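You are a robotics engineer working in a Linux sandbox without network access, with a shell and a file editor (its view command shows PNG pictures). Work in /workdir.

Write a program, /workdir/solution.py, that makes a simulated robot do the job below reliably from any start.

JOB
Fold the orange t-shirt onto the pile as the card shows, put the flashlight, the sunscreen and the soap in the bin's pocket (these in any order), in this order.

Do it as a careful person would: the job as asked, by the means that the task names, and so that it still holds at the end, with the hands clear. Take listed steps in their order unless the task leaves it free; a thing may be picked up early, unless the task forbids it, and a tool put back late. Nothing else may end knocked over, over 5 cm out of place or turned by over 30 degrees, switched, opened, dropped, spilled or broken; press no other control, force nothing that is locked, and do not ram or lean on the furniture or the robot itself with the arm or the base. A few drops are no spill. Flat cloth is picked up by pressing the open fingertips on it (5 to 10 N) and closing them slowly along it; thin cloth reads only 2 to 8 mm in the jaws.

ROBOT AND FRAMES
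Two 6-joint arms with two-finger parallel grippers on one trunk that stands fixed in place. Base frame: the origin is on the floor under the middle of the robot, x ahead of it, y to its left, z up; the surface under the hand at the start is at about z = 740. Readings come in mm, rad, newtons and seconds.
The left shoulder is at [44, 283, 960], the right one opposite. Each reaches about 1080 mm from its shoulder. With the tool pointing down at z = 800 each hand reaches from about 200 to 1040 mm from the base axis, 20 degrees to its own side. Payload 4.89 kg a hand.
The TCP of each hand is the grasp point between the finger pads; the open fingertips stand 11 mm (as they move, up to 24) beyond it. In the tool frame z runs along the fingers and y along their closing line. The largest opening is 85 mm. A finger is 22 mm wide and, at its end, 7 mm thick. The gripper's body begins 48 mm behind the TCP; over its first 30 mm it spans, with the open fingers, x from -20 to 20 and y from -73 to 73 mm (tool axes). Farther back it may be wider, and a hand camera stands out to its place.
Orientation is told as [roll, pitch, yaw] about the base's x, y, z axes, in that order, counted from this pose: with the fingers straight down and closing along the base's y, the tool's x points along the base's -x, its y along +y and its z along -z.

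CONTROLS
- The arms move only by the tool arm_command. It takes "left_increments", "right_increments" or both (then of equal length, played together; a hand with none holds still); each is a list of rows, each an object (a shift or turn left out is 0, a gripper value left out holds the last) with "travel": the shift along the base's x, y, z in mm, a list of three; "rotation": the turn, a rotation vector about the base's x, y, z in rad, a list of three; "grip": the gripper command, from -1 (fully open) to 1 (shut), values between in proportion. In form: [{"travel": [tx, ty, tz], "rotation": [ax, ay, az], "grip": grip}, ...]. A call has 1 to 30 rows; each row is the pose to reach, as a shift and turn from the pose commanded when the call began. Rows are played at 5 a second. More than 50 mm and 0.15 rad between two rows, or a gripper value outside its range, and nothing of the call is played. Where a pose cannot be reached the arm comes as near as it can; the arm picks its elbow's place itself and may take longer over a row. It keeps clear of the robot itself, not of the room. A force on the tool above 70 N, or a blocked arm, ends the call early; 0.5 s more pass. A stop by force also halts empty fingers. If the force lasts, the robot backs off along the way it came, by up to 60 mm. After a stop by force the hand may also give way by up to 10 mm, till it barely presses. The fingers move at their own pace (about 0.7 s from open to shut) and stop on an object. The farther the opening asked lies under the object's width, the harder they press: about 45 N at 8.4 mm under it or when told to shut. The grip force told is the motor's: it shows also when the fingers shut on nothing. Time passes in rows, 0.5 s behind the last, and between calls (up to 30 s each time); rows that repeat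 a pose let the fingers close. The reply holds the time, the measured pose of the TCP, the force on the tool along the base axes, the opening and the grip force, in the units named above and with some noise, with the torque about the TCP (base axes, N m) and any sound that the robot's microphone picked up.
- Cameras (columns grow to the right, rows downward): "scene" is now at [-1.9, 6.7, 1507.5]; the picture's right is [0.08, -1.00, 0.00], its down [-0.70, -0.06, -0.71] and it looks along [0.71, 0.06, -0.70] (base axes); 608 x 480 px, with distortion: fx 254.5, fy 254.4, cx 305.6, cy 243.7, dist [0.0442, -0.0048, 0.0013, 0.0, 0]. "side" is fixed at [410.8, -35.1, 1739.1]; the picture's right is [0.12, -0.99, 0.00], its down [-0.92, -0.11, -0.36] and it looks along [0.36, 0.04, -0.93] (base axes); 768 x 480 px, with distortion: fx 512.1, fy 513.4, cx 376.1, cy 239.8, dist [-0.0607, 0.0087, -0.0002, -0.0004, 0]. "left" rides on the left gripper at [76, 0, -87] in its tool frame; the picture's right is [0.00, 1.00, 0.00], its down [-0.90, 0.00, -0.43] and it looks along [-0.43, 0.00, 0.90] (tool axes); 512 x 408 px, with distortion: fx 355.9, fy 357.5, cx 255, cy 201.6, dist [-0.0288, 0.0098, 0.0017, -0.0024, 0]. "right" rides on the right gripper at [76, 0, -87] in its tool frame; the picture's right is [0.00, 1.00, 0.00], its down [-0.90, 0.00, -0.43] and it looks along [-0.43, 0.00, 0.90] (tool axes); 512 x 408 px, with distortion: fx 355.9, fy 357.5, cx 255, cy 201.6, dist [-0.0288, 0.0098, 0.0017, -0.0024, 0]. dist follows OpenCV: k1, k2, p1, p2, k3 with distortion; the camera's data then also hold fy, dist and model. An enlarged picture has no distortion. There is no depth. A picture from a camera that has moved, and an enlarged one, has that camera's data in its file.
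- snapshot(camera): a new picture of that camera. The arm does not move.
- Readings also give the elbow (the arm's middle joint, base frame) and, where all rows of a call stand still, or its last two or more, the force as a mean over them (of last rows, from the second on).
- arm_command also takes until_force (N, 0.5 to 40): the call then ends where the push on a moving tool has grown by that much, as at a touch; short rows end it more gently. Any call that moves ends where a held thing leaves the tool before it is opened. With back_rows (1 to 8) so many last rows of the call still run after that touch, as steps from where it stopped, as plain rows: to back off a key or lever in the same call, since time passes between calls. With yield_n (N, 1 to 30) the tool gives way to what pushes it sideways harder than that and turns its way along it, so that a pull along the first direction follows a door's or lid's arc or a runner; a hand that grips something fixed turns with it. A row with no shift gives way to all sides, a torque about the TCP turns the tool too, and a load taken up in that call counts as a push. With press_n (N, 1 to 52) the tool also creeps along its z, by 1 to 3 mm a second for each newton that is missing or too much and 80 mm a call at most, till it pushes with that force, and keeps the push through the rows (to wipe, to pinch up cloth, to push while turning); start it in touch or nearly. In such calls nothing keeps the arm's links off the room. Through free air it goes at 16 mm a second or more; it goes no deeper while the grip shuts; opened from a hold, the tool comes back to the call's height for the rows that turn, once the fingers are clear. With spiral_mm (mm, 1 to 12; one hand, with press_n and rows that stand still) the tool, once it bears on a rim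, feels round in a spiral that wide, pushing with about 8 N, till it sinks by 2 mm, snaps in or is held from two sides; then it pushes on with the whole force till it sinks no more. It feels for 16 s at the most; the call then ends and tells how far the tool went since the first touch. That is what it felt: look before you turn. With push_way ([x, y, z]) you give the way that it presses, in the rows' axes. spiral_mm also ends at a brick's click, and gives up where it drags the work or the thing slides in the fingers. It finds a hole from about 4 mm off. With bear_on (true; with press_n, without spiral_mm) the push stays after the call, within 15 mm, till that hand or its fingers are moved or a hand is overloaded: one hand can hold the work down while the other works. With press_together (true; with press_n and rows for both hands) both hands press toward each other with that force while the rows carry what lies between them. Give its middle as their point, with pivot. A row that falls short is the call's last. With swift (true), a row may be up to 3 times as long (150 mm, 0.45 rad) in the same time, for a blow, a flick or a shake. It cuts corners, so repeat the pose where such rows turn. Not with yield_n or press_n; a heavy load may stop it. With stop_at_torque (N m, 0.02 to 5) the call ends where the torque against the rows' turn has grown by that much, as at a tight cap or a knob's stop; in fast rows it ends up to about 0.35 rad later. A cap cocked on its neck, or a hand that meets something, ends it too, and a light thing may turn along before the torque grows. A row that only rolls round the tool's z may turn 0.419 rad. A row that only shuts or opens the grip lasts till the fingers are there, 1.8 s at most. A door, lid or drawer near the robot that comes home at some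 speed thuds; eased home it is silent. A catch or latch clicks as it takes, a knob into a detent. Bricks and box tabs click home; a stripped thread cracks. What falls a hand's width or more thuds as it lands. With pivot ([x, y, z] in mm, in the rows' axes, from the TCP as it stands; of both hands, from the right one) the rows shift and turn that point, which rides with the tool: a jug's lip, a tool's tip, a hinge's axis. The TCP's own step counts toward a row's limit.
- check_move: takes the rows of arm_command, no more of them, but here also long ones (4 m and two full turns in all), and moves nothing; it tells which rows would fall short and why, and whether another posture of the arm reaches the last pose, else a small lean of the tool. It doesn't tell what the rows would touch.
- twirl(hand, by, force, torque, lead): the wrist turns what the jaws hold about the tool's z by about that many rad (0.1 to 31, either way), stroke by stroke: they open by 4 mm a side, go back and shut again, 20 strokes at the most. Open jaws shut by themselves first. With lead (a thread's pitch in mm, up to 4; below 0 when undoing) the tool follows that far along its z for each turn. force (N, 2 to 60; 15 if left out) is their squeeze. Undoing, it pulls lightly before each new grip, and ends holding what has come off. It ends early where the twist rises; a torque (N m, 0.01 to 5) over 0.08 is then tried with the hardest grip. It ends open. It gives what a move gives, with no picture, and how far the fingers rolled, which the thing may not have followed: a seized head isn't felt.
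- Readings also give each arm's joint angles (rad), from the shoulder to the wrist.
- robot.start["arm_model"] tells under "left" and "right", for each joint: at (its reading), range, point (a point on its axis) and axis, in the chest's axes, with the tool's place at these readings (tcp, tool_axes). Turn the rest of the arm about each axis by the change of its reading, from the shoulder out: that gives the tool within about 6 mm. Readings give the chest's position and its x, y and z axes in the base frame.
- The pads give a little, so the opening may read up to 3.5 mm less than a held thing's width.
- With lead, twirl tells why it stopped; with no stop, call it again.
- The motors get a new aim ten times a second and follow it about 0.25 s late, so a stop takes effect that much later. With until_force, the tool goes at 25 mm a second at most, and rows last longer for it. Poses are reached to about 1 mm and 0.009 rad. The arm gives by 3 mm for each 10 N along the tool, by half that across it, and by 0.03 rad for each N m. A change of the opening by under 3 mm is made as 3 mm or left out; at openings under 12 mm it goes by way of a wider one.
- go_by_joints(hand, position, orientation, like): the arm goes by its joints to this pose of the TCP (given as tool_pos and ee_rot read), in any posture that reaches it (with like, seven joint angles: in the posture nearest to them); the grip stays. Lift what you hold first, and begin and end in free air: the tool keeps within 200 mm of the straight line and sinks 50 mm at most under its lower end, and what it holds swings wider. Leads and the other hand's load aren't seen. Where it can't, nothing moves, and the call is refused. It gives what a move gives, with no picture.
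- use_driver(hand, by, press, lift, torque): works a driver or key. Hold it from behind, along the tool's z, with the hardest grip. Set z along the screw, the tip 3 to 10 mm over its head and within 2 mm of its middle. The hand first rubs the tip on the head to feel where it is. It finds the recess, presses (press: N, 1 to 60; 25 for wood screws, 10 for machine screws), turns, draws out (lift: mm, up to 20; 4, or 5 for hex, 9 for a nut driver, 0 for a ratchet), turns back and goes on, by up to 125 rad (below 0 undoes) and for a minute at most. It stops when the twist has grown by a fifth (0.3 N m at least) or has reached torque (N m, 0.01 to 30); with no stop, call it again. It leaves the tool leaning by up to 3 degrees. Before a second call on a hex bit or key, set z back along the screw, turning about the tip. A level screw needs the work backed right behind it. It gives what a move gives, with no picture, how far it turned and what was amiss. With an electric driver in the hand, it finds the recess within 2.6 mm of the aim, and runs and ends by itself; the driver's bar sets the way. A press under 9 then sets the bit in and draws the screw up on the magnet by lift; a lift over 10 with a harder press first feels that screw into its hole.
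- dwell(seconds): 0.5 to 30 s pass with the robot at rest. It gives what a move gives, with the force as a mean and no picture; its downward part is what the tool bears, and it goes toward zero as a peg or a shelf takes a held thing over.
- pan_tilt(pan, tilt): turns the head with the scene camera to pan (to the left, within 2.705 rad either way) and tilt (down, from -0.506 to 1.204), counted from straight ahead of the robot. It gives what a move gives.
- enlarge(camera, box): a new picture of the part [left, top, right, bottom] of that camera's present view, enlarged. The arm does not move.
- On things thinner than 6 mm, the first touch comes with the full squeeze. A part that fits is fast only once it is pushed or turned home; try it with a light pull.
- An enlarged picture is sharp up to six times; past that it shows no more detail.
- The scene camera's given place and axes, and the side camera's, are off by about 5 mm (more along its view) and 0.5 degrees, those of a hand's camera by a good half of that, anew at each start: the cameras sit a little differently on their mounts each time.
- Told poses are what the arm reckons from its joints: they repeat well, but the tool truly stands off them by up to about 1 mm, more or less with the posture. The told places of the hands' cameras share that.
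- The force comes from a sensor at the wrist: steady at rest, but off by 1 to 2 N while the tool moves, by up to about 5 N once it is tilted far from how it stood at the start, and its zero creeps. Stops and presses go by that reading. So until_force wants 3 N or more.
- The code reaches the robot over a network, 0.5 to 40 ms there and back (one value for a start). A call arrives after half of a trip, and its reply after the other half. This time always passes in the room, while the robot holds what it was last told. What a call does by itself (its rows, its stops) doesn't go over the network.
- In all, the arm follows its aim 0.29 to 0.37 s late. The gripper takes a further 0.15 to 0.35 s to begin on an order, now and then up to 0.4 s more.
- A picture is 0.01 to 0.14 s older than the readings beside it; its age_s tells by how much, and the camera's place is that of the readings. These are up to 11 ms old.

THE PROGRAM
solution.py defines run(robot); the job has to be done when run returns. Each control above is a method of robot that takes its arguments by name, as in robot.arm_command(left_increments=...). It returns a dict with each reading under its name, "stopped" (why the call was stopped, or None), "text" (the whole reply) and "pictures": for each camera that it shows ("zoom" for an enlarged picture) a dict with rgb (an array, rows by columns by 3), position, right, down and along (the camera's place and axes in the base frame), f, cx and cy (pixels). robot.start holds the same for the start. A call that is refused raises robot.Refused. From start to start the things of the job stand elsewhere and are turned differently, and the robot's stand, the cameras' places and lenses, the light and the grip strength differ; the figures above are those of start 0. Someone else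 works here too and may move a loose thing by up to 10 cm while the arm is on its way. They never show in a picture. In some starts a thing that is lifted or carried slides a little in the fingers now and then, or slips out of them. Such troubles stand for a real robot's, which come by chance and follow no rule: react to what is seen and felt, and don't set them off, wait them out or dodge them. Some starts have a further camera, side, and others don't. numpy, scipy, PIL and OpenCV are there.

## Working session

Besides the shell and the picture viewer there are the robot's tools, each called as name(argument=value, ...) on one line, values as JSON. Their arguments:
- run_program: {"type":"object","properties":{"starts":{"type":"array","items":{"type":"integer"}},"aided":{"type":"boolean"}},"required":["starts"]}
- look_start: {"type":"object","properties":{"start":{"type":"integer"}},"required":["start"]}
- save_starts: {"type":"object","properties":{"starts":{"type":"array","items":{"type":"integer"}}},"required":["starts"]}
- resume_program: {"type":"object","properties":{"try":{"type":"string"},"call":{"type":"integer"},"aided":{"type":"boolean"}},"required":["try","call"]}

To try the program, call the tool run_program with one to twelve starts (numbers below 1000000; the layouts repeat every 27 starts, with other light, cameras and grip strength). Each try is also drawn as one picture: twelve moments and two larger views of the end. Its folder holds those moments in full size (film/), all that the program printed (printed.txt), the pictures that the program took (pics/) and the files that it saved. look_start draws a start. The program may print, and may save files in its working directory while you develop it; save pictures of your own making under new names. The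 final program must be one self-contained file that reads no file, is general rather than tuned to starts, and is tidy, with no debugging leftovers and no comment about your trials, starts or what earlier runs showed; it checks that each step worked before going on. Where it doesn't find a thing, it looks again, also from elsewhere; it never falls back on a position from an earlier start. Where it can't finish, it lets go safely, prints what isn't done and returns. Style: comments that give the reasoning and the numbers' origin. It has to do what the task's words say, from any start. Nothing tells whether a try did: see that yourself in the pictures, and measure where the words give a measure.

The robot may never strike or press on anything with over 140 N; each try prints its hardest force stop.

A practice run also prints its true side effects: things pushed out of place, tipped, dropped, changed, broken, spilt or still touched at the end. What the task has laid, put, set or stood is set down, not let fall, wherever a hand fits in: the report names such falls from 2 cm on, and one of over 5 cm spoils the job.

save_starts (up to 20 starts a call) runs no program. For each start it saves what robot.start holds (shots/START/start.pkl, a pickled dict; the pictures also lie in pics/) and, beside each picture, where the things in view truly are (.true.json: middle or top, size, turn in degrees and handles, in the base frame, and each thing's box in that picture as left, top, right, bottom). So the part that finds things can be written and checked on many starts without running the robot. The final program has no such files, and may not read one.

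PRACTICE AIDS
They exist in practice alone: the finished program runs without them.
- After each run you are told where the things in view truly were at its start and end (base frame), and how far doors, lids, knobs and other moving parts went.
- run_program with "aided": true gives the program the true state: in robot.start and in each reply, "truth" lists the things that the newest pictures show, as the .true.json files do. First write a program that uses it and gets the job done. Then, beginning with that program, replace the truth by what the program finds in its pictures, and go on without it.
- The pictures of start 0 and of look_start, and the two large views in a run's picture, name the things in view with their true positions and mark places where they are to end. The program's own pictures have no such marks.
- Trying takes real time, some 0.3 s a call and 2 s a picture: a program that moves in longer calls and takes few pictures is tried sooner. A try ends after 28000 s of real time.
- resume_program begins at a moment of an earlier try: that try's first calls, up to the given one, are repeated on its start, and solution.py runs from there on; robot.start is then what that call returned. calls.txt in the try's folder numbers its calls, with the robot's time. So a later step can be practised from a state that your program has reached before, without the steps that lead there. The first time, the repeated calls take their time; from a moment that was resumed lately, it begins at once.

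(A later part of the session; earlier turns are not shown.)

```bash
cd /workdir/dev; cat p2_vision.py
```

```text
# ----------------------------------------------------------------------------------------------
# Seeing
# ----------------------------------------------------------------------------------------------

TABLE_TINT = vec(0.08, -0.19)     # log(red / green) and log(blue / green) of the table top
TABLE_WIDTH = 1235.0              # its left edge stands at a wall
BIN = vec(400.0, 265.0)           # length and width at the rim
PILE = vec(229.0, 189.0)          # length and width of the folded shirts in it
RIM, PILE_TOP = 36.0, 46.0


class Tints:
    """Colours as log ratios to green. They hardly change with shade, and the camera's cast is
    taken out by way of the table, which then reads 0, 0."""

    def __init__(self, rgb, blur=0.8):
        light = np.log(cv2.GaussianBlur(rgb.astype(np.float32), (0, 0), blur) + 4)
        self.light = light[..., 1]
        red, blue = light[..., 0] - self.light, light[..., 2] - self.light
        top = (np.hypot(red - TABLE_TINT[0], blue - TABLE_TINT[1]) < 0.12) & (self.light > 4.4)
        cast = (np.median(red[top]), np.median(blue[top])) if top.sum() > 200 else TABLE_TINT
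        self.red, self.blue = red - cast[0], blue - cast[1]
        self.table_light = np.median(self.light[top]) if top.sum() > 200 else 5.1

    # Thresholds lie about half way between the table and the thing: the shirt reads (0.48, -0.36),
    # the pile (-0.35, -0.19) and the bin (-0.53, 0.50).
    @property
    def orange(self):
        return (self.red > 0.24) & (self.blue < 0.02) & (self.red - self.blue > 0.36)

    @property
    def green(self):
        return (self.red < -0.18) & (self.blue < 0.1)

    @property
    def bin_blue(self):
        return (self.red < -0.25) & (self.blue > 0.25)


def opened(mask, size=3):
    return cv2.morphologyEx(mask.astype(np.uint8), cv2.MORPH_OPEN, np.ones((size, size), np.uint8)) > 0


def closed(mask, size):
    disc = cv2.getStructuringElement(cv2.MORPH_ELLIPSE, (size, size))
    return cv2.morphologyEx(mask.astype(np.uint8), cv2.MORPH_CLOSE, disc) > 0


def largest(mask):
    labels, count = ndimage.label(mask)
    return labels == 1 + np.argmax(np.bincount(labels.ravel())[1:]) if count else mask


class Box:
    """A rectangle: its middle, the heading of its length, and its length and width."""

    def __init__(self, middle, yaw=0.0, size=(0, 0)):
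        self.middle, self.yaw, self.size = np.array(middle, float), float(yaw), np.array(size, float)

    @staticmethod
    def around(points, near_yaw=0.0):
        middle, size, degrees = cv2.minAreaRect(np.asarray(points, np.float32))
        yaw = near_yaw + wrap(np.radians(degrees) - near_yaw, np.pi / 2)
        return Box(middle, yaw, size if abs(np.cos(yaw - np.radians(degrees))) > 0.5 else size[::-1])

    def towards(self, other, s):
        return Box(self.middle + s * (other.middle - self.middle), self.yaw + s * (other.yaw - self.yaw))

    def local(self, points):
        return (np.asarray(points, float)[..., :2] - self.middle) @ turn2(self.yaw)

    def place(self, points):
        return self.middle + np.asarray(points, float) @ turn2(self.yaw).T

    @property
    def corners(self):
        return self.place(np.array([[-1, -1], [1, -1], [1, 1], [-1, 1]]) * self.size / 2)

    def clearance(self, points):
        """How far the points lie outside; negative inside."""
        over = np.abs(self.local(points)) - self.size / 2
        return np.linalg.norm(np.maximum(over, 0), axis=-1) + np.minimum(over.max(-1), 0)


def find_pile(view, low=(0, -450), high=(600, 150)):
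    """The outline of the green pile, or None. Seen from aslant, the outline has its near part low
    down and its far part, which tapers, half way up: 16 mm above the table on average."""
    plan = Plan(view, low, high, 16.0)
    mask = largest(opened(plan.sample(Tints(view.rgb).green.astype(np.float32)) > 0.5, 5))
    return plan.outline(mask) if mask.sum() * plan.step ** 2 > 15000 else None


def find_bin(view, pile_middle):
    """The rim of the bin that the pile lies in, or None unless it is seen whole."""
    plan = Plan(view, pile_middle - 330, pile_middle + 330, RIM)
    tints = Tints(view.rgb)
    mask = largest(opened(plan.sample((tints.bin_blue | tints.green).astype(np.float32)) > 0.5))
    if not mask.any():
        return None
    box = Box.around(plan.outline(mask))
    # On a side that faces the camera, the outline is the wall's foot and not its rim.
    camera, sides = box.local(view.position), np.outer((-1, 1), box.size / 2)
    sides += ((camera - sides) * sides > 0) * (sides - camera) * RIM / (view.position[2] - RIM)
    return Box(box.place(sides.mean(0)), box.yaw, BIN) if np.all(np.abs(sides[1] - sides[0] - BIN) < 25) else None


def fold_setback(view, pile):
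    """How far the orange shirt's fold lies behind the near edge of the pile, seen from the front.
    Where it hangs down so far that it hides the pile's foot, -25 is returned."""
    tints, edges = Tints(view.rgb), []
    grid = pile.place(np.dstack(np.meshgrid(np.arange(-190.0, 0), np.arange(-60.0, 61))))
    for colour, z in ((tints.orange, PILE_TOP), (tints.green, 4.0)):
        mask = opened(view.sample(colour, grid, z) > 0.5)
        edges.append(np.where(mask.any(1), mask.argmax(1), np.nan))
    if np.isnan(edges[0]).mean() > 0.5:
        raise Trouble("the shirt is not on the pile")
    return -25.0 if np.isnan(edges[0] - edges[1]).mean() > 0.5 else np.nanmedian(edges[0] - edges[1])


def hanging_offset(view, pile, x):
    """How far the lower end of the folded shirt, which hangs at x in the pile's frame, is to the
    left of the pile. Both are measured in one picture, so that the camera's error drops out."""
    tints, middles = Tints(view.rgb), []
    along, across = np.meshgrid(np.arange(160.0), np.arange(-140.0, 141))
    for colour, ahead, z in ((tints.green, along - 170, 25.0), (tints.orange, x + 0 * along, along + 90)):
        mask = largest(opened(view.sample(colour, pile.place(np.dstack([ahead, across])), z) > 0.5, 5))
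        if mask.sum() < 5000:
            return 0.0
        # The corners are round, so the sides count from 30 mm behind the edge.
        sides = mask[:, int(np.median(mask[mask.any(1)].argmax(1))) + 30:][:, :30]
        middles.append(np.median(sides.argmax(0) - sides[::-1].argmax(0)) / 2)
    return middles[1] - middles[0]


def relief(views, pile):
    """The heights of what lies on the pile, in a 2 mm grid: at each place, the level at which these
    views show the same grain. Places where they agree at no level are left out."""
    grid = pile.place(np.dstack(np.meshgrid(np.arange(-100, 91, 2.0), np.arange(-80, 81, 2.0))))
    lights = [np.log(view.rgb[..., :2].mean(-1, np.float32) + 4) for view in views]
    grains = [ndimage.gaussian_filter(light, 0.8) - ndimage.gaussian_filter(light, 6) for light in lights]

    def likeness(a, b):
        ab, aa, bb = (ndimage.gaussian_filter(product, 5) for product in (a * b, a * a, b * b))
        return ab / np.sqrt(aa * bb + 1e-9)

    levels = np.arange(0, 75, 1.5)
    scores = np.array([np.mean([likeness(*pair) for pair in itertools.combinations(
        [view.sample(grain, grid, PILE_TOP + z) for view, grain in zip(views, grains)], 2)], 0) for z in levels])
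    return levels[scores.argmax(0)][scores.max(0) > min(0.6, np.median(scores.max(0)))]


def find_edge(view, point, yaws, gaps, span):
    """A table edge: the line with a heading out of yaws, a distance out of gaps short of the point,
    where the dark floor gives way to the bright top most clearly. span is the part of the line that
    is looked at. Returns the heading across the edge, the distance and the mean step in brightness."""
    fine = gaps[1] - gaps[0]
    plan = Plan(view, point - 300 * fine, point + 300 * fine, 0.0, fine)
    tints = Tints(view.rgb)
    light, seen = plan.sample(tints.light), ndimage.binary_erosion(plan.seen, iterations=3)
    top = plan.sample((np.hypot(tints.red, tints.blue) < 0.12).astype(np.float32))
    along = np.arange(span[0], span[1], 10.0)
    best = (0.0, 0.0, 0.0)
    for yaw in yaws:
        line = point - gaps[:, None, None] * heading(yaw) + along[:, None] * perp(heading(yaw))
        inner, outer = line + 2 * fine * heading(yaw), line - 2 * fine * heading(yaw)
        step = np.clip(plan.at(light, inner) - plan.at(light, outer), 0, 1.5) * plan.at(top, inner)
        score = (step * plan.at(seen, outer, 0)).mean(1)
        if score.max() > best[2]:
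            best = (yaw, gaps[np.argmax(score)], score.max())
    return best


# The shirt lying flat, measured in a picture of it: along from the middle of its hem, and across.
LENGTH, NECK, HALF_BODY = 441.0, 428.0, 152.0
HALF_FOLDED = 92.0                # side folds this far from its middle make it as wide as the pile
HALF_SHIRT = [(0, HALF_BODY), (257, HALF_BODY), (243, 195), (333, 245), (396, 128), (LENGTH, 49), (NECK, 0)]
# Points on its outline, without the sleeves, which lie as they fall.
SEAMS = np.concatenate([np.linspace(a, b, int(dist(a, b) / 12) + 2) * (1, side)
                        for line in ([(0, 0), (0, HALF_BODY), (227, HALF_BODY)], [(NECK, 0), (LENGTH, 49), (410, 100)])
                        for a, b in zip(line, line[1:]) for side in (1, -1)])


class Cloth:
    """The orange shirt as one view shows it, taken to lie at height z."""

    def __init__(self, view, z=3.0):
        self.plan = Plan(view, (-160, -460), (600, 720), z)
        orange = largest(closed(opened(self.plan.sample(Tints(view.rgb).orange.astype(np.float32)) > 0.5), 5))
        self.mask = ndimage.binary_fill_holes(orange)
        self.area = self.mask.sum() * self.plan.step ** 2
        if self.area < 4000:
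            raise Trouble("the shirt is not in view")
        # The print on the chest leaves holes of some 3000 mm2 in the orange.
        self.print = self.plan.xy[self.mask & ~orange]
        self.print_shows = len(self.print) * self.plan.step ** 2 > 900
        self.points = self.plan.xy[self.mask]
        self.outline = self.plan.outline(self.mask)
        self.whole = bool(self.plan.seen[ndimage.binary_dilation(self.mask, iterations=2)].all())

    def inner(self, margin):
        """Its points that lie this far from its outline, or those that lie farthest from it."""
        depth = self.plan.step * ndimage.distance_transform_edt(self.mask)
        return self.plan.xy[depth >= min(margin, depth.max())]

    def tip(self, score, reach=35.0):
        """The point of the outline that scores best, and the direction from it into the cloth."""
        ring = np.roll(self.outline, -int(np.argmax(score)), 0)
        far = np.linalg.norm(ring - ring[0], axis=1) > reach
        ahead, behind = ring[np.argmax(far)] - ring[0], ring[::-1][np.argmax(far[::-1])] - ring[0]
        return ring[0], heading(angle(ahead) + (angle(behind) - angle(ahead)) % (2 * np.pi) / 2)

    def edge(self, frame, way, at, band=8.0):
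        """How far the cloth reaches in a direction (one of the frame's axes, either way), at this
        place on the frame's other axis."""
        local = frame.local(self.outline)
        near = np.abs(local[:, int(way[0] != 0)] - at) < band
        return (local[near] @ way).max() if near.any() else -np.inf

    def lie(self):
        """Roughly how a shirt lies that is nearly open, whichever way it points: the frame of the flat
        shirt that covers it best. None if less than three quarters of its 138000 mm2 show."""
        if self.area < 104000:
            return None
        flat, zero = np.zeros((800, 800), np.uint8), vec(180, 400)
        cv2.fillPoly(flat, [(zero + np.multiply(HALF_SHIRT + [(0, 0)], (1, side)))[:, ::-1].astype(np.int32) for side in (1, -1)], 1)
        outside = np.minimum(ndimage.distance_transform_edt(1 - flat), 40)
        points = self.points[::len(self.points) // 400]
        middles = np.array(list(itertools.product(np.arange(150, 331, 10), np.arange(-80, 81, 10))))
        fits = []
        for yaw in np.arange(-24, 24) * np.pi / 24:
            frame = Box(points.mean(0), yaw)
            index = (frame.local(points) + middles[:, None] + zero).astype(int).clip(0, 799)
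            cost = outside[index[..., 0], index[..., 1]].mean(1)
            fits.append((cost.min(), Box(frame.place(-middles[np.argmin(cost)]), yaw)))
        return min(fits, key=lambda fit: fit[0])[1]

    def body(self, yaws, folded=(), start=0.0):
        """Fits the flat shirt's outline, beginning at each of these headings. Its left (1) or right (-1)
        side may be folded in, and what lies short of start out of view. Returns its frame, from the
        hem's middle towards the collar, and how far each point of SEAMS lies inside."""
        right, left = (side * (HALF_FOLDED if side in folded else HALF_BODY) for side in (-1, 1))
        seams = SEAMS[SEAMS[:, 0] >= start].clip((0, right), (LENGTH, left))
        depth = self.plan.step * (ndimage.distance_transform_edt(self.mask) - ndimage.distance_transform_edt(~self.mask))

        def misfit(p):
            return self.plan.at(depth, Box(p[:2], p[2] / 200).place(seams))

        def slopes(p):
            return np.column_stack([(misfit(p + step) - misfit(p - step)) / 4 for step in 2 * np.eye(3)])

        fits = [optimize.least_squares(misfit, [*(self.points.mean(0) - (230 + start / 2) * heading(yaw)), 200 * yaw],
                                       slopes, loss="cauchy", f_scale=8) for yaw in yaws]
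        best = min(fits, key=lambda fit: fit.cost).x
        return Box(best[:2], wrap(best[2] / 200)), misfit(best)


# The small things: the size of the coloured body, its length first, and how far its long edges are
# rounded off. The sunscreen's white cap, 22 mm across, makes it 94 mm long.
BODIES = {"sunscreen": ((71, 44, 26), 4), "soap": ((84, 52, 28), 2), "flashlight": ((90, 30, 30), 9)}
CAP = np.array([(*(11 * heading(a)), z) for a in np.arange(12) * np.pi / 6 for z in (71, 94)])


class Thing(Box):
    """A small thing's footprint, its height, and the part of its picture that these explain."""

    def __init__(self, name, middle, yaw, size, height, match=1.0):
        super().__init__(middle, yaw, size)
        self.name, self.height, self.match = name, height, match
        self.fallen = name == "sunscreen" and height < 94


def thing_outline(view, name, pile):
    """The outline of the thing's colour, as cast on the table from the camera, or None. It is
    sought from the bin rightwards, but not on the pile, where the shirt's print has such colours."""
    tints = Tints(view.rgb)
    # The soap reads (0.35, 0.70), the sunscreen (0.14, -0.7 to -1.2) and the flashlight (1.45, -0.13).
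    mask = {"soap": (tints.red > 0.14) & (tints.blue > 0.33),
            "sunscreen": (tints.blue < -0.36) & (tints.red > -0.05) & (tints.red < 0.3),
            "flashlight": (tints.red + tints.blue > 0.45) & (np.abs(tints.blue + 0.2) < 0.3)}[name]
    parts = []
    for contour in cv2.findContours(opened(mask).astype(np.uint8), cv2.RETR_EXTERNAL, cv2.CHAIN_APPROX_SIMPLE)[0]:
        outline = view.on_plane(contour[:, 0], 0.0).astype(np.float32)
        x, y = outline.mean(0)
        if -100 < x < 650 and -800 < y < 10 and pile.clearance(view.on_plane(contour[:, 0], 70.0).mean(0)) > 0:
            parts.append(outline)
    main = max(parts, key=cv2.contourArea, default=None)
    if main is None or cv2.contourArea(main) < 300:
        return None
    if name != "flashlight":
        return main
    # A black grip parts its red head from its red tail.
    return cv2.convexHull(np.concatenate([part for part in parts if dist(part.mean(0), main.mean(0)) < 85]))[:, 0]


def find_thing(view, name, pile):
    """Draws the thing lying on each of its faces (the round flashlight has but one) and turned every
    way, and returns what covers its outline best; None if it is not in view."""
    outline = thing_outline(view, name, pile)
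    if outline is None:
        return None
    camera, low = view.position, outline.min(0) - 60

    def drawn(shape, *hiding):
        image = np.zeros((np.ptp(outline, axis=0).astype(int) + 120)[::-1], np.uint8)
        for points in (shape, *hiding):
            cv2.fillPoly(image, [np.round(8 * (points - low)).astype(np.int32)], int(points is shape), shift=3)
        moments = cv2.moments(image)
        return image, vec(moments["m10"], moments["m01"]) / max(moments["m00"], 1)

    def cast(box, corners):
        points = camera[:2] + (box.place(corners[:, :2]) - camera[:2]) * camera[2] / (camera[2] - corners[:, 2:])
        return cv2.convexHull(points.astype(np.float32))[:, 0]

    seen, middle = drawn(outline)
    size, round_by = BODIES[name]
    fits = []
    for order in ((0, 1, 2), (1, 2, 0), (0, 2, 1))[:1 if name == "flashlight" else 3]:
        length, width, height = np.take(size, order)
        capped = name == "sunscreen" and order[2] == 0
        box, blur = Box(middle + low), 0.0
        for box.yaw in np.radians(np.arange(0, 180, 3)):
            for _ in range(2 if box.yaw else 6):
                body = np.array([np.multiply(signs, (np.subtract(size, cut) / 2 + blur)) for signs in
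                                 itertools.product((-1, 1), repeat=3) for cut in ((0, 2 * round_by, 0), (0, 0, 2 * round_by))])
                image, found = drawn(cast(box, body[:, order] + (0, 0, height / 2)), *[cast(box, CAP)] * capped)
                box.middle = box.middle + (middle - found) * (1 - height / 2 / camera[2])
                # Blur makes a strong colour spread, by up to 2 mm.
                blur = np.clip(blur + 8 * (1 - image.sum() / seen.sum()), -1, 2)
            fits.append(Thing(name, box.middle, box.yaw, (length, width), 94 if capped else height,
                              np.sum(image & seen) / np.sum(image | seen)))
    # The way in which it stands as a rule gets the benefit of the doubt.
    thing = max(fits, key=lambda fit: fit.match + 0.08 * (fit.height == (94 if name == "sunscreen" else size[2])))
    if thing.fallen:
        # It is taken to point towards its cap: the end at which the picture is whiter.
        white = view.sample(ndimage.gaussian_filter(view.rgb.min(-1), 1.5), thing.place([[(-48, 0), (48, 0)]]), 25.0)
        thing.yaw += np.pi * (white[0, 0] > white[0, 1])
        thing.middle, thing.size[0] = thing.place((11.5, 0)), 94
    return thing
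```

```bash
cd /workdir/dev; cat p3_work.py
```

```text
# ----------------------------------------------------------------------------------------------
# The work place and the moves that handle cloth
# ----------------------------------------------------------------------------------------------

FREE = vec(235.0, 270.0)          # the middle of the free part of the table, left of the bin


class Work:
    def __init__(self, robot):
        self.arms = Arms(robot)
        self.bin = self.pile = None
        self.bulk = {}        # for a hand that holds cloth: the way it leaves the fingers, counted from the yaw

    def survey(self):
        """Finds the table, the bin and the pile, and sets the table's frame."""
        arms = self.arms
        view = View(arms.robot.start["pictures"]["scene"], arms)
        for pan in (0.0, 0.5, -0.5, 1.0, -1.0, None):
            outline = find_pile(view, (-200, -1200), (1300, 1200))
            if outline is not None:
                break
            if pan is None:
                raise Trouble("the pile is nowhere to be seen")
            self.travel({})
            arms.call("pan_tilt", pan=pan, tilt=0.75)
            view = arms.picture("scene")
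        pile = Box.around(outline).middle
        yaw, gap, _ = find_edge(view, pile, angle(pile) + np.radians(np.arange(-40, 40, 1.0)),
                                np.arange(220, 450, 3.0), (-250, 450))
        _, right, _ = find_edge(view, pile, [yaw + np.pi / 2], np.arange(250, 600, 3.0), (-250, 250))
        # The head sees the lower edge of the table's front, which seems 22 mm nearer.
        gap -= 22
        arms.set_frame(arms.to_base([*(pile - gap * heading(yaw) + 160 * perp(heading(yaw))), 0]), yaw)
        arms.wall = TABLE_WIDTH - right - 160
        self.travel({"left": [self.rise("left", 330), self.view_pose("left", (170, 300))],
                     "right": [self.rise("right", 330), self.view_pose("right", (250, -230), 520)]})
        yaw, gap, _ = find_edge(arms.picture("left"), vec(200, 250), np.radians(np.arange(-2, 2.1, 0.25)),
                                np.arange(160, 240, 1.5), (-250, 250))
        for target, height in (((250, -230), 520), ((250, -160), 620), ((170, -200), 620)):
            view = self.look(target, height, "right")
            outline = find_pile(view)
            box = outline is not None and find_bin(view, Box.around(outline).middle)
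            if box:
                break
        else:
            raise Trouble("the bin is nowhere to be seen")
        origin = vec(200, 250) - gap * heading(yaw)
        origin += perp(heading(yaw)) * np.max((box.corners - origin) @ perp(heading(yaw)))
        self.set_bin(Box((box.middle - origin) @ turn2(yaw), box.yaw - yaw, BIN))
        arms.wall -= origin[1]
        arms.set_frame(arms.to_base([*origin, 0]), arms.yaw + yaw)

    def set_bin(self, box):
        """The pile lies in the middle of the bin's large compartment."""
        self.bin, self.pile = box, Box(box.place((53, 0)), box.yaw, PILE)

    def view_pose(self, hand, target, height=620.0, yaw=0.0):
        """A pose from which the hand's camera has the target amid the part of its picture that the
        fingers leave free: that lies 0.34 rad ahead of the tool's axis."""
        for tilt in np.arange(0.06, 0.9, 0.06):
            for way in (0, 0.3, -0.3, 0.6, -0.6, 0.9, -0.9):
                pose = Pose((0, 0, 0), yaw + way, tilt * heading(yaw + way))
                camera = vec(*(target - height * np.tan(tilt + 0.34) * heading(pose.yaw)), height)
                pose.at = camera - pose.axes @ (CAMERA - (0, 0, TIP))
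                if self.arms.reaches(hand, pose.at, pose.yaw, pose.lean):
                    return pose
        raise Trouble("the %s camera cannot see %s" % (hand, target))

    def rise(self, hand, z=130.0):
        """The waypoint that takes a low hand straight up, clear of everything on the table."""
        now = self.arms.aim[hand]
        return self.arms.nearest(hand, now.to(z=max(z, now.at[2])).at, now.yaw, 1.45, np.linalg.norm(now.lean))

    def rest_pose(self, hand):
        """High up in front of its own shoulder, out of the other arm's way."""
        arms = self.arms
        return arms.nearest(hand, (*(arms.foot[hand] + 520 * arms.ahead)[:2], 400), angle(arms.ahead))

    def travel(self, paths):
        """Moves empty hands. One that has no path and holds nothing goes to rest meanwhile."""
        for hand in HANDS:
            if hand not in paths and hand not in self.bulk and dist(self.arms.aim[hand].at, self.rest_pose(hand).at) > 20:
                paths[hand] = [self.rise(hand), self.rest_pose(hand)]
        if paths:
            self.arms.travel(paths)

    def look(self, target, height=620.0, hand="left", yaw=0.0):
        """A view of the target by this hand's camera, with its fingers open."""
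        pose = self.view_pose(hand, vec(*target), height, yaw)
        if dist(self.arms.aim[hand].at, pose.at) > 5:
            self.travel({hand: [(self.rise(hand), 85.0), pose, pose]})
        return self.arms.picture(hand)

    def clear_of_bin(self, pose, opening):
        """Whether the fingers and the camera stay off the bin's rim."""
        points = pose.hull(opening)
        return not np.any((self.bin.clearance(points) < 6) & (points[:, 2] < RIM + 14))

    def pinch_pose(self, hand, place, yaw, opening, slack=0.6, height=0.0):
        """The pose that sets both fingertips on the table round this place, with a yaw near the one
        asked or its reverse, or None. The hand leans only about the line between its fingertips,
        so that both touch."""
        arms = self.arms
        if place[0] < 6:
            return None
        turn, flip, tilt = (a.ravel() for a in np.meshgrid(
            np.linspace(-slack, slack, 13), np.arange(-2, 3) * np.pi, np.arange(-0.8, 0.81, 0.05)))
        yaws = yaw + turn + flip
        way = heading(yaws).T
        # A leaning finger touches with its rear corner, 11 mm from its middle.
        at = np.column_stack([place + way * np.clip(40 * tilt, -8, 8)[:, None], height + 11 * np.abs(np.sin(tilt))])
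        lean = way * tilt[:, None]
        good = arms.reaches(hand, at, yaws, lean) & arms.reaches(hand, at + (0, 0, 70), yaws, lean)
        cost = 1.5 * np.abs(tilt) + np.abs(turn) + 0.1 * np.abs(yaws - angle(place - arms.foot[hand][:2]))
        for k in [k for k in np.argsort(cost) if good[k]][:150]:
            pose = Pose(at[k], yaws[k], lean[k])
            if self.clear_of_bin(pose, opening) and (OTHER[hand] not in self.bulk
                                                     or min(arms.room(hand, pose.moved(dz=dz)) for dz in (0, 70)) > 0):
                return pose
        return None

    def touch(self, hand, pose, deeper):
        """Goes down from over this pose till the fingers bear on something. Returns the pose that
        presses a little deeper: the arm gives 0.3 mm for each newton."""
        if not self.arms.go(hand, pose.moved(dz=-14), until_force=4):
            raise Trouble("the fingers met nothing")
        return self.arms.aim[hand].moved(dz=-deeper)

    def pinch(self, poses, opening, inward, above=12.0):
        """Presses the open fingertips of each hand on the cloth, with about 6 N, and shuts them
        along it. inward is the way from there into the cloth."""
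        arms = self.arms
        for deeper in (1.3, 1.8, 2.3):
            self.travel({h: [(self.rise(h, 70), opening), (pose.moved(dz=70), opening),
                             (pose.moved(dz=above), opening, 200)] for h, pose in poses.items()})
            pressed = {h: self.touch(h, pose, deeper) for h, pose in poses.items()}
            # The fingers grow longer as they shut, and the hand rises with them.
            rise = 0.8 * (TIP - tip_length(opening))
            arms.play({h: [(pose.moved(dz=rise), 0.0)] for h, pose in pressed.items()})
            self.bulk.update({h: angle(inward) - pose.yaw for h, pose in poses.items()})
            # A hand that is left empty tries again, farther in and a little harder.
            poses = {h: pose.moved(*(9 * inward)) for h, pose in poses.items() if not self.holds(h)}
            if not poses:
                break
        self.check_hold()

    def tip_pose(self, hand, tip, inward):
        return self.pinch_pose(hand, tip + 17 * inward, angle(inward), 40.0, 1.2)

    def pinch_tip(self, hand, tip, inward, above=12.0):
        pose = self.tip_pose(hand, tip, inward)
        if pose is None:
            raise Trouble("the %s hand cannot get at the shirt" % hand)
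        self.pinch({hand: pose}, 40.0, inward, above)

    def holds(self, hand):
        """Cloth reads 1.6 mm or more in the jaws, and empty jaws up to 0.4."""
        return self.arms.opening(hand) > 0.8

    def check_hold(self):
        for hand in self.bulk:
            if not self.holds(hand):
                raise Trouble("the %s hand has no hold of the shirt" % hand)

    def carry(self, waypoints, speed):
        """Moves the hands that hold the cloth. Each waypoint gives a pose for each of them."""
        stopped = self.arms.move({h: [point[h] for point in waypoints] for h in waypoints[0]}, speed)
        if stopped:
            raise Trouble("the move was stopped: %s" % stopped)
        self.check_hold()

    def let_go(self, hands, away=(0.0, 0.0)):
        """Opens just enough to free the cloth, and fully once the fingers have drawn off it."""
        arms = self.arms
        arms.move({h: [(arms.aim[h], 26.0), (arms.aim[h].moved(*away, 20), 26.0), (arms.aim[h].moved(*away, 45), 50.0)]
                   for h in hands})
        for hand in hands:
            self.bulk.pop(hand, None)

    def yaw_for(self, hand, way):
        """The yaw at which the held cloth leaves the fingers towards this heading."""
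        plane = angle(self.arms.aim[hand].at - self.arms.foot[hand])
        return plane + np.clip(wrap(way - self.bulk[hand] - plane), -2.5, 2.5)

    def press_paths(self, hand, places, yaws, slack, height):
        """Lists of poses that keep both open fingertips on the cloth along these places, with these
        yaws or their reverse, give or take slack; the most upright first."""
        turn, flip, tilt = (a.ravel() for a in np.meshgrid(
            np.linspace(-slack, slack, 21), np.arange(-3, 4) * np.pi, np.arange(-0.8, 0.81, 0.1)))
        yaws = yaws + (turn + flip)[:, None]
        lean = tilt[:, None, None] * np.moveaxis(heading(yaws), 0, -1)
        z = height + 11 * np.abs(np.sin(tilt)) - (TIP - tip_length(85.0)) * np.cos(tilt)
        at = np.concatenate([np.broadcast_to(places, lean.shape), np.broadcast_to(z[:, None, None], (*yaws.shape, 1))], -1)
        good = (self.arms.reaches(hand, at, yaws, lean) & self.arms.reaches(hand, at + (0, 0, 65), yaws, lean)).all(1)
        cost = np.abs(tilt) + 0.2 * np.abs(turn) + 0.05 * np.abs(yaws.mean(1) + 0.5 * SIDE[hand])
        paths = ([Pose(*pose) for pose in zip(at[k], yaws[k], lean[k])] for k in np.argsort(cost) if good[k])
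        return list(itertools.islice((path for path in paths if self.clear_of_bin(path[-1], 85.0)), 120))

    def slide(self, frames, spots=((0, 0),), slack=np.pi / 2, height=0.0):
        """Slides the cloth from the first of these frames through the others. The open fingertips
        press on it at one or two spots of the frame, side by side across it give or take slack. Cloth
        holds on the pads and on itself better than on what it lies on, so it follows as one piece.
        Returns False, without moving, if the hands cannot go that way."""
        arms = self.arms
        steps = [a.towards(b, s) for a, b in zip(frames, frames[1:]) for s in np.linspace(0, 1, 5)]
        yaws = np.array([step.yaw for step in steps])

        def ways(hand, spot):
            return self.press_paths(hand, [step.place(spot) for step in steps], yaws, slack, height)

        if len(spots) == 2:
            options = ({"right": right, "left": left}
                       for right, left in itertools.product(ways("right", spots[0])[:16], ways("left", spots[1])[::2])
                       if all(arms.room("left", left[k].moved(dz=a), right[k].moved(dz=b)) > 8
                              for k, a, b in ((0, 22, 0), (0, 0, 0), (0, 65, 65), (-1, 0, 0))))
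        else:
            options = ({hand: path} for hand in HANDS for path in ways(hand, spots[0]))
        paths = next(options, None)
        if paths is None:
            return False
        self.travel({h: [(self.rise(h), 85.0), path[0].moved(dz=65), (path[0].moved(dz=22), 85.0, 200)]
                     for h, path in paths.items()})
        for hand, path in paths.items():
            dz = self.touch(hand, path[0], 2.2).at[2] - path[0].at[2]
            paths[hand] = [pose.moved(dz=dz) for pose in (*path, path[-1], path[-1].moved(dz=40))]
        arms.move(paths, 130)
        return True

    def find_shirt(self):
        """The shirt, wherever it lies: seen whole if that can be."""
        seen = []
        for hand, target in (("left", FREE), ("right", self.pile.middle), ("left", (80, 100))):
            try:
                seen.append(Cloth(self.look(target, hand=hand), 10))
            except Trouble:
                continue
            if seen[-1].whole:
                break
        if not seen:
            raise Trouble("the shirt is nowhere to be seen")
        return max(seen, key=lambda cloth: cloth.area)

    def pinch_inside(self, cloth):
        """Pinches the shirt well inside its outline, with the left hand if that reaches. Only the upper
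        layers are caught, so that a folded shirt falls open. On the pile, the shoulder that is needed
        lies at the far right. Returns the hand."""
        inner = cloth.inner(45)[::20]
        for hand, place in itertools.product(HANDS, inner[np.argsort(inner @ vec(-1, 0.5))]):
            height = (PILE_TOP + 8) * (self.pile.clearance(place) < -10)
            # Seen from the front, what lies on the pile seems some 20 mm farther off.
            pose = self.pinch_pose(hand, place - (0.4 * height, 0), 0.0, 40.0, 1.2, height)
            if pose:
                self.pinch({hand: pose}, 40.0, vec(-1, 0), above=35)
                return hand
        raise Trouble("no hand can get at the shirt")

    def put_down(self):
        """Lays down whatever the hands hold of the shirt on the free part of the table."""
        arms = self.arms
        holding = [hand for hand in self.bulk if self.holds(hand)]
        keep = ["left"] if "left" in holding else holding
        if set(self.bulk) - set(keep):
            self.let_go(set(self.bulk) - set(keep))
        for hand in keep:
            self.travel({})
            yaw = arms.aim[hand].yaw
            path = [self.rise(hand, 300), *[arms.nearest(hand, (x, FREE[1], z), yaw) for x, z in ((200, 480), (330, 50))]]
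            arms.go(hand, *path, speed=BRISK)
            self.let_go([hand])

    def recover(self):
        """After a mishap, frees the hands: gently if that can be."""
        try:
            self.put_down()
        except Trouble:
            self.let_go(list(self.bulk) or HANDS)
```

```bash
cd /workdir/dev; sed -n 1,250p p4_shirt.py
```

```text
# ----------------------------------------------------------------------------------------------
# The shirt
# ----------------------------------------------------------------------------------------------

HOLD = 124.0                      # between two hands on the edge of the folded shirt
PATIENCE = 1300.0                 # seconds after which the shirt is given up; an attempt takes 250
LANE = 130.0                      # y of the shirt's middle where both hands work on it, next to the bin
SPLAY = 0.75                      # rad by which the fingers of two such hands point inward


class Folding(Work):
    state = "heap"        # what the shirt last was: a "heap", "spread" with its collar farthest, or "folded"

    def hang(self, place, span, line=np.pi / 2, lean=0.0, inward=0.0):
        """Poses of two hands that hold corners of the shirt span apart along the heading line, the
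        right one at this place or as near it as both arms reach. The cloth leaves each hand
        towards the other, turned by inward towards the far side."""
        arms = self.arms
        yaws = {"right": self.yaw_for("right", line - inward), "left": self.yaw_for("left", line - np.pi + inward)}
        for back in range(0, 300, 10):
            right = vec(*place) - (back * np.sign(place[0]), 0, 0)
            places = {"right": right, "left": right + (*(span * heading(line)), 0)}
            poses = arms.poses(places, yaws, {h: lean * unit((places[h] - arms.foot[h])[:2]) for h in HANDS})
            if poses:
                return poses
        raise Trouble("the arms cannot hold the shirt there")

    def lifted(self):
        return {h: self.rise(h, self.arms.aim[h].at[2] + 90) for h in HANDS}

    def first_tip(self, cloth):
        """Where to take the shirt first. A shoulder is best: the point farthest from it is then a
        corner of the hem. On a heap, the tip that sticks out most is the best guess."""
        frame, outline = cloth.lie(), cloth.outline
        # The left shoulder of a shirt that lies face down brings the print towards the robot.
        side = -1 if cloth.print_shows else 1
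        if frame:
            score = -np.linalg.norm(outline - frame.place((NECK, 72 * side)), axis=1)
        elif self.state == "spread":
            score = outline @ vec(1, 0.4 * side)
        else:
            score = (np.linalg.norm(outline - cloth.points.mean(0), axis=1) - 0.3 * np.maximum(outline[:, 0] - 330, 0)
                     - np.maximum(70 - self.bin.clearance(outline), 0))
        return cloth.tip(score - 3 * np.maximum(25 - outline[:, 0], 0))

    def take_lowest(self):
        """Hangs the shirt from the left hand, and takes its lowest point with the right one."""
        arms = self.arms
        # It is 490 mm long then. That point lands where the right hand reaches well, and the rest is
        # laid out from there in a line.
        land, way = vec(40, 40), unit(vec(0.45, 0.9))
        now, yaw = arms.aim["left"], self.yaw_for("left", angle(-way))
        path = [arms.nearest("left", (*(land + s * way), z), yaw, 0.9)
                for s, z in ((0, 490), (0, 490), (40, 450), (170, 330), (310, 200), (440, 60))]
        up = arms.nearest("left", (*(0.7 * now.at[:2] + 0.3 * land), 300), now.yaw)
        self.travel({})
        self.carry([{"left": pose} for pose in (up, *path)], BRISK)
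        for _ in range(4):
            cloth = Cloth(self.look((130, 120), 430, "right", 0.6))
            tip, inward = cloth.tip(np.linalg.norm(cloth.outline - arms.aim["left"].at[:2], axis=1))
            if tip[0] > 10 and self.bin.clearance(tip) > 25 and self.tip_pose("right", tip, inward):
                return self.pinch_tip("right", tip, inward)
            # The point lies at the bin, over the table's edge or too far left: drag it from there.
            further = vec(75, 35, 0) if tip[1] < 70 else vec(70, -70, 0)
            self.carry([{"left": arms.nearest("left", arms.aim["left"].at + further, yaw)}] * 2, 150)
        raise Trouble("the right hand cannot get at the shirt")

    def lay_diagonal(self):
        """Lays the shirt, which hangs between both hands, down away from the robot, so that what hung
        lowest lies nearest. The left hand lets go. Returns a frame from the right hand along that line."""
        arms = self.arms
        span, line = dist(arms.aim["left"].at, arms.aim["right"].at) + 10, 1.35
        path = [self.hang((x, 40, z), span, line, lean) for x, z, lean in
                ((50, 290, 0.2), (50, 290, 0.2), (90, 220, 0.3), (170, 140, 0.5), (250, 70, 0.7))]
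        self.carry([self.lifted(), *[self.hang((100, 20, 340), span)] * 3], BRISK)
        self.carry(path, 300)
        self.carry([{"left": arms.aim["left"].moved(dx=30, dz=-45)}], 225)
        self.let_go(["left"])
        return Box(arms.aim["right"].at[:2], line)

    def take_hem(self):
        """Gets a corner of the hem into each hand."""
        cloth = self.find_shirt()
        tip = self.first_tip(cloth)
        if self.state != "folded" and self.tip_pose("left", *tip):
            self.pinch_tip("left", *tip, above=30)
        elif self.pinch_inside(cloth) == "right":
            raise Trouble("the shirt lay out of the left hand's reach")
        self.state = "heap"
        for _ in range(4):
            self.take_lowest()
            frame = self.lay_diagonal()
            cloth = Cloth(self.look((230, 320), 640))
            along, depth = frame.local(cloth.outline).T
            # Folded along a diagonal the shirt is a triangle, whose apex is nearer to the hem's end of it.
            if depth.max() > 150 and along[np.argmax(depth)] < 0.48 * along.max():
                return self.pinch_tip("left", *cloth.tip(depth - 0.42 * along))
            # So the left hand had the hem, and the collar lies 0.38 rad off the diagonal from there. The
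            # shoulder that is needed is on one side of it or the other, by the face that is up.
            bearing = np.arctan2(depth, along.max() - along) - (0.27 if cloth.print_shows else 0.49)
            tip = cloth.tip(-along - 2000 * np.abs(bearing) - 3 * np.maximum(25 - cloth.outline[:, 0], 0))
            self.carry([{"right": self.arms.aim["right"].to(z=35)}], 225)
            self.let_go(["right"])
            self.pinch_tip("left", *tip, above=30)
        raise Trouble("the hem is not to be found")

    def lay_out(self):
        """Lays the shirt, which both hands hold by the hem, flat on the table with the hem nearest."""
        arms = self.arms
        span = 255.0          # the hem, less the corners in the fingers and a little slack
        self.carry([self.lifted(), *[self.hang((100, 70, 470), span - 10, lean=0.3, inward=0.8)] * 4], BRISK)
        # The collar lands far off; the hands then sink and draw back, so that the cloth is pulled
        # smooth as it settles. The hem ends up hanging over the table's edge.
        far = self.hang((320, 50, 430), span, 1.3, inward=0.8)
        x = far["right"].at[0]
        self.carry([far] * 5, 225)
        self.carry([self.hang((max(x - back, -110), y, z), span, line, inward=0.8) for back, y, z, line in
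                    ((5, 52, 385, 1.3), (40, 60, 345, 1.33), (130, 76, 255, 1.42), (230, 82, 160, 1.5),
                     (320, 82, 80, 1.57), (390, 82, 15, 1.57))], 225)
        self.let_go(HANDS)
        # Towed by the collar, all of it comes on the table, whose edge combs the hem out. It trails
        # straight only if it is towed by its middle line.
        cloth = Cloth(self.look((230, 230)))
        collar = cloth.body([-0.25, -0.05], start=120)[0].place((NECK - 22, 0))
        inner = cloth.inner(10)
        start = inner[np.argmin(np.linalg.norm(inner - collar, axis=1))]
        # The sleeve and the fingers beside it need 270 mm next to the bin. The shirt ends up a little
        # aslant, which leaves its hem nearer to the right arm.
        y = max(245, 270 - self.bin.clearance((340, 0))) + 20
        if not any(self.slide([Box(start), Box((x, y), 0.1)], slack=0.1) for x in (450, 438, 425)):
            raise Trouble("no hand can tow the shirt")

    def spread(self):
        """Spreads the shirt face down. Returns how it then looks, and its frame."""
        self.take_hem()
        # A shirt that is much narrower than its 304 mm has a pleat; less is asked of each new try.
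        for width in (284, 270, 255):
            self.lay_out()
            cloth = Cloth(self.look(FREE))
            rough = cloth.lie()
            if cloth.print_shows or not rough or abs(rough.yaw) > 0.6:
                raise Trouble("the shirt does not lie face down with its hem nearest")
            frame, inside = cloth.body([-0.2, 0.0, 0.2])
            # A hem's corner that is turned in does no harm, as the sides are to be folded anyway. A
            # shoulder that is narrower than 120 mm has its sleeve tucked under it.
            kept = np.abs(SEAMS[:, 1]) < HALF_FOLDED
            waist, shoulders = ([cloth.edge(frame, vec(0, side), along) for side in (1, -1)] for along in (70, 375))
            if (np.mean(np.abs(inside) < 15) > 0.82 and np.mean(np.abs(inside[kept]) < 22) > 0.85
                    and sum(waist) > width and min(shoulders) > 120):
                self.state = "spread"
                return cloth, frame
            for hand in HANDS:
                self.pinch_tip(hand, *cloth.tip(cloth.outline @ heading(frame.yaw + SIDE[hand] * 0.75 * np.pi)))
        raise Trouble("the shirt does not lie flat")

    def plan_turn(self, moves, frame, skew):
        """moves: hand -> the places from and to which it is to turn the side of the cloth. The first
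        of them pinches with a yaw that is off by skew, and comes square on the way. Returns the poses
        of the pinch and of the way from there, or None if the hands cannot do that."""
        arms = self.arms
        skews = dict(zip(moves, (skew, 0.0)))
        poses = {h: self.pinch_pose(h, start, frame.yaw + skews[h], 30.0, 0.3) for h, (start, _) in moves.items()}
        if None in poses.values():
            return None
        plan = [arms.poses({h: pose.at for h, pose in poses.items()}, {h: pose.yaw for h, pose in poses.items()},
                           {h: pose.lean for h, pose in poses.items()}, True)]
        for step in zip(*[arc(dist(*move), 11.0) for move in moves.values()]):
            if plan[-1]:
                places = {h: vec(*(poses[h].at[:2] + s * (end - start)), z) for (h, (start, end)), (s, z) in zip(moves.items(), step)}
                plan.append(arms.poses(places, {h: poses[h].yaw - step[0][0] * skews[h] for h in moves},
                                       {h: pose.lean for h, pose in plan[-1].items()}))
        return plan if plan[-1] and max(np.linalg.norm(pose.lean) for pose in plan[-1].values()) < 0.9 else None

    def turn_in(self, moves, frame):
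        """Turns the side of the cloth over at one or two points, each given as the places from and
        to. Returns False, without moving, if the hands cannot do that. At the hem's left corner the
        right hand reaches farther if it pinches along the corner's diagonal."""
        ways = ([(("right", "left"), 0.0), (("left", "right"), 0.0), (("right", "left"), 0.55)] if len(moves) == 2
                else [(("left",), 0.0), (("right",), 0.0)])
        for hands, skew in ways:
            plan = self.plan_turn(dict(zip(hands, moves)), frame, skew)
            if plan:
                inward = unit(moves[0][1] - moves[0][0])
                self.pinch(plan[0], 30.0, inward)
                self.carry(plan[1:], 150)
                self.let_go(hands, 6 * inward)
                return True
        return False

    def fold_side(self, cloth, frame, side, least):
        """Turns in what lies at least so far beyond the fold's line on this side. Returns whether there
        was any."""
        def move(along, shift=0.0):
            out = cloth.edge(frame, vec(0, side), along) - 14
            return frame.place((along, side * out)), frame.place((along + shift, side * min(2 * HALF_FOLDED - out, out - 25)))

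        stations = np.arange(16, 410, 8.0)
        out = np.array([cloth.edge(frame, vec(0, side), along) for along in stations]) - HALF_FOLDED
        sleeve = np.argmax(out - 0.8 * np.maximum(np.abs(stations - 305) - 10, 0))
        try:
            if out[0] > 30 and out[sleeve] > 30:
                if not self.turn_in([move(stations[0]), move(stations[sleeve])], frame):
                    # With one hand, the hem's corner goes first and folds on a slant, 20 mm up the
                    # shirt, so that it does not drag the sleeve; the sleeve then straightens the fold.
                    self.turn_in([move(stations[0], 12)], frame)
                    self.turn_in([move(stations[sleeve], 8)], frame)
            elif out.max() > least:
                self.turn_in([move(stations[np.argmax(ndimage.uniform_filter1d(np.maximum(out, 0), 3))])], frame)
        except Trouble as trouble:
            print("folding a side:", trouble)
            self.let_go(list(self.bulk))
        return out.max() > least

    def find_body(self, frame, folded):
        """Looks at the shirt, which lies in about this frame with these sides folded in. Returns how it
        looks, and its frame."""
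        cloth = Cloth(self.look(frame.place((LENGTH / 2, -50 * sum(folded)))), 5)
        frame, inside = cloth.body(frame.yaw + vec(-0.08, 0.08), folded)
        if np.mean(np.abs(inside) < 20) < 0.6:
            raise Trouble("the shirt has lost its shape")
        return cloth, frame

    def fold_in(self, cloth, frame, sides):
        """Folds these sides till nothing is left beyond their lines, or no more is gained. Returns how
        the shirt then looks, and its frame."""
        for least in (14, 14, 18, 24, 30):
            if not any(self.fold_side(cloth, frame, side, least) for side in sides):
                return cloth, frame
            cloth, frame = self.find_body(frame, sides)
        raise Trouble("the sides will not stay in")

    def fold_sides(self, cloth, frame):
        """Folds the sides and sleeves in. Returns the strip that is left."""
        # The fingers need 30 mm between the right sleeve and the bin.
        room = self.bin.clearance(cloth.outline).min()
        if room < 24:
            goal = Box(frame.middle + (0, 8), frame.yaw + (42 - room) / 330)
            self.slide([frame, goal], [(310, 0)])
            cloth, frame = self.find_body(goal, [])
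        frame = self.fold_in(cloth, frame, [-1])[1]
        # That makes room to slide the shirt towards the bin, where both hands reach its left side.
        goal = Box((22, LANE - 8))
        for _ in range(3):
            if self.slide([frame, goal], [(44, -60), (330, -20)]):
                break
            # The right hand does not reach the hem, so the left one swings that nearer, round the collar.
            swung = Box(frame.middle - (0, 70), frame.yaw + 70 / NECK)
            self.slide([frame, swung], [(60, -40)])
            frame = self.find_body(swung, [-1])[1]
        else:
```

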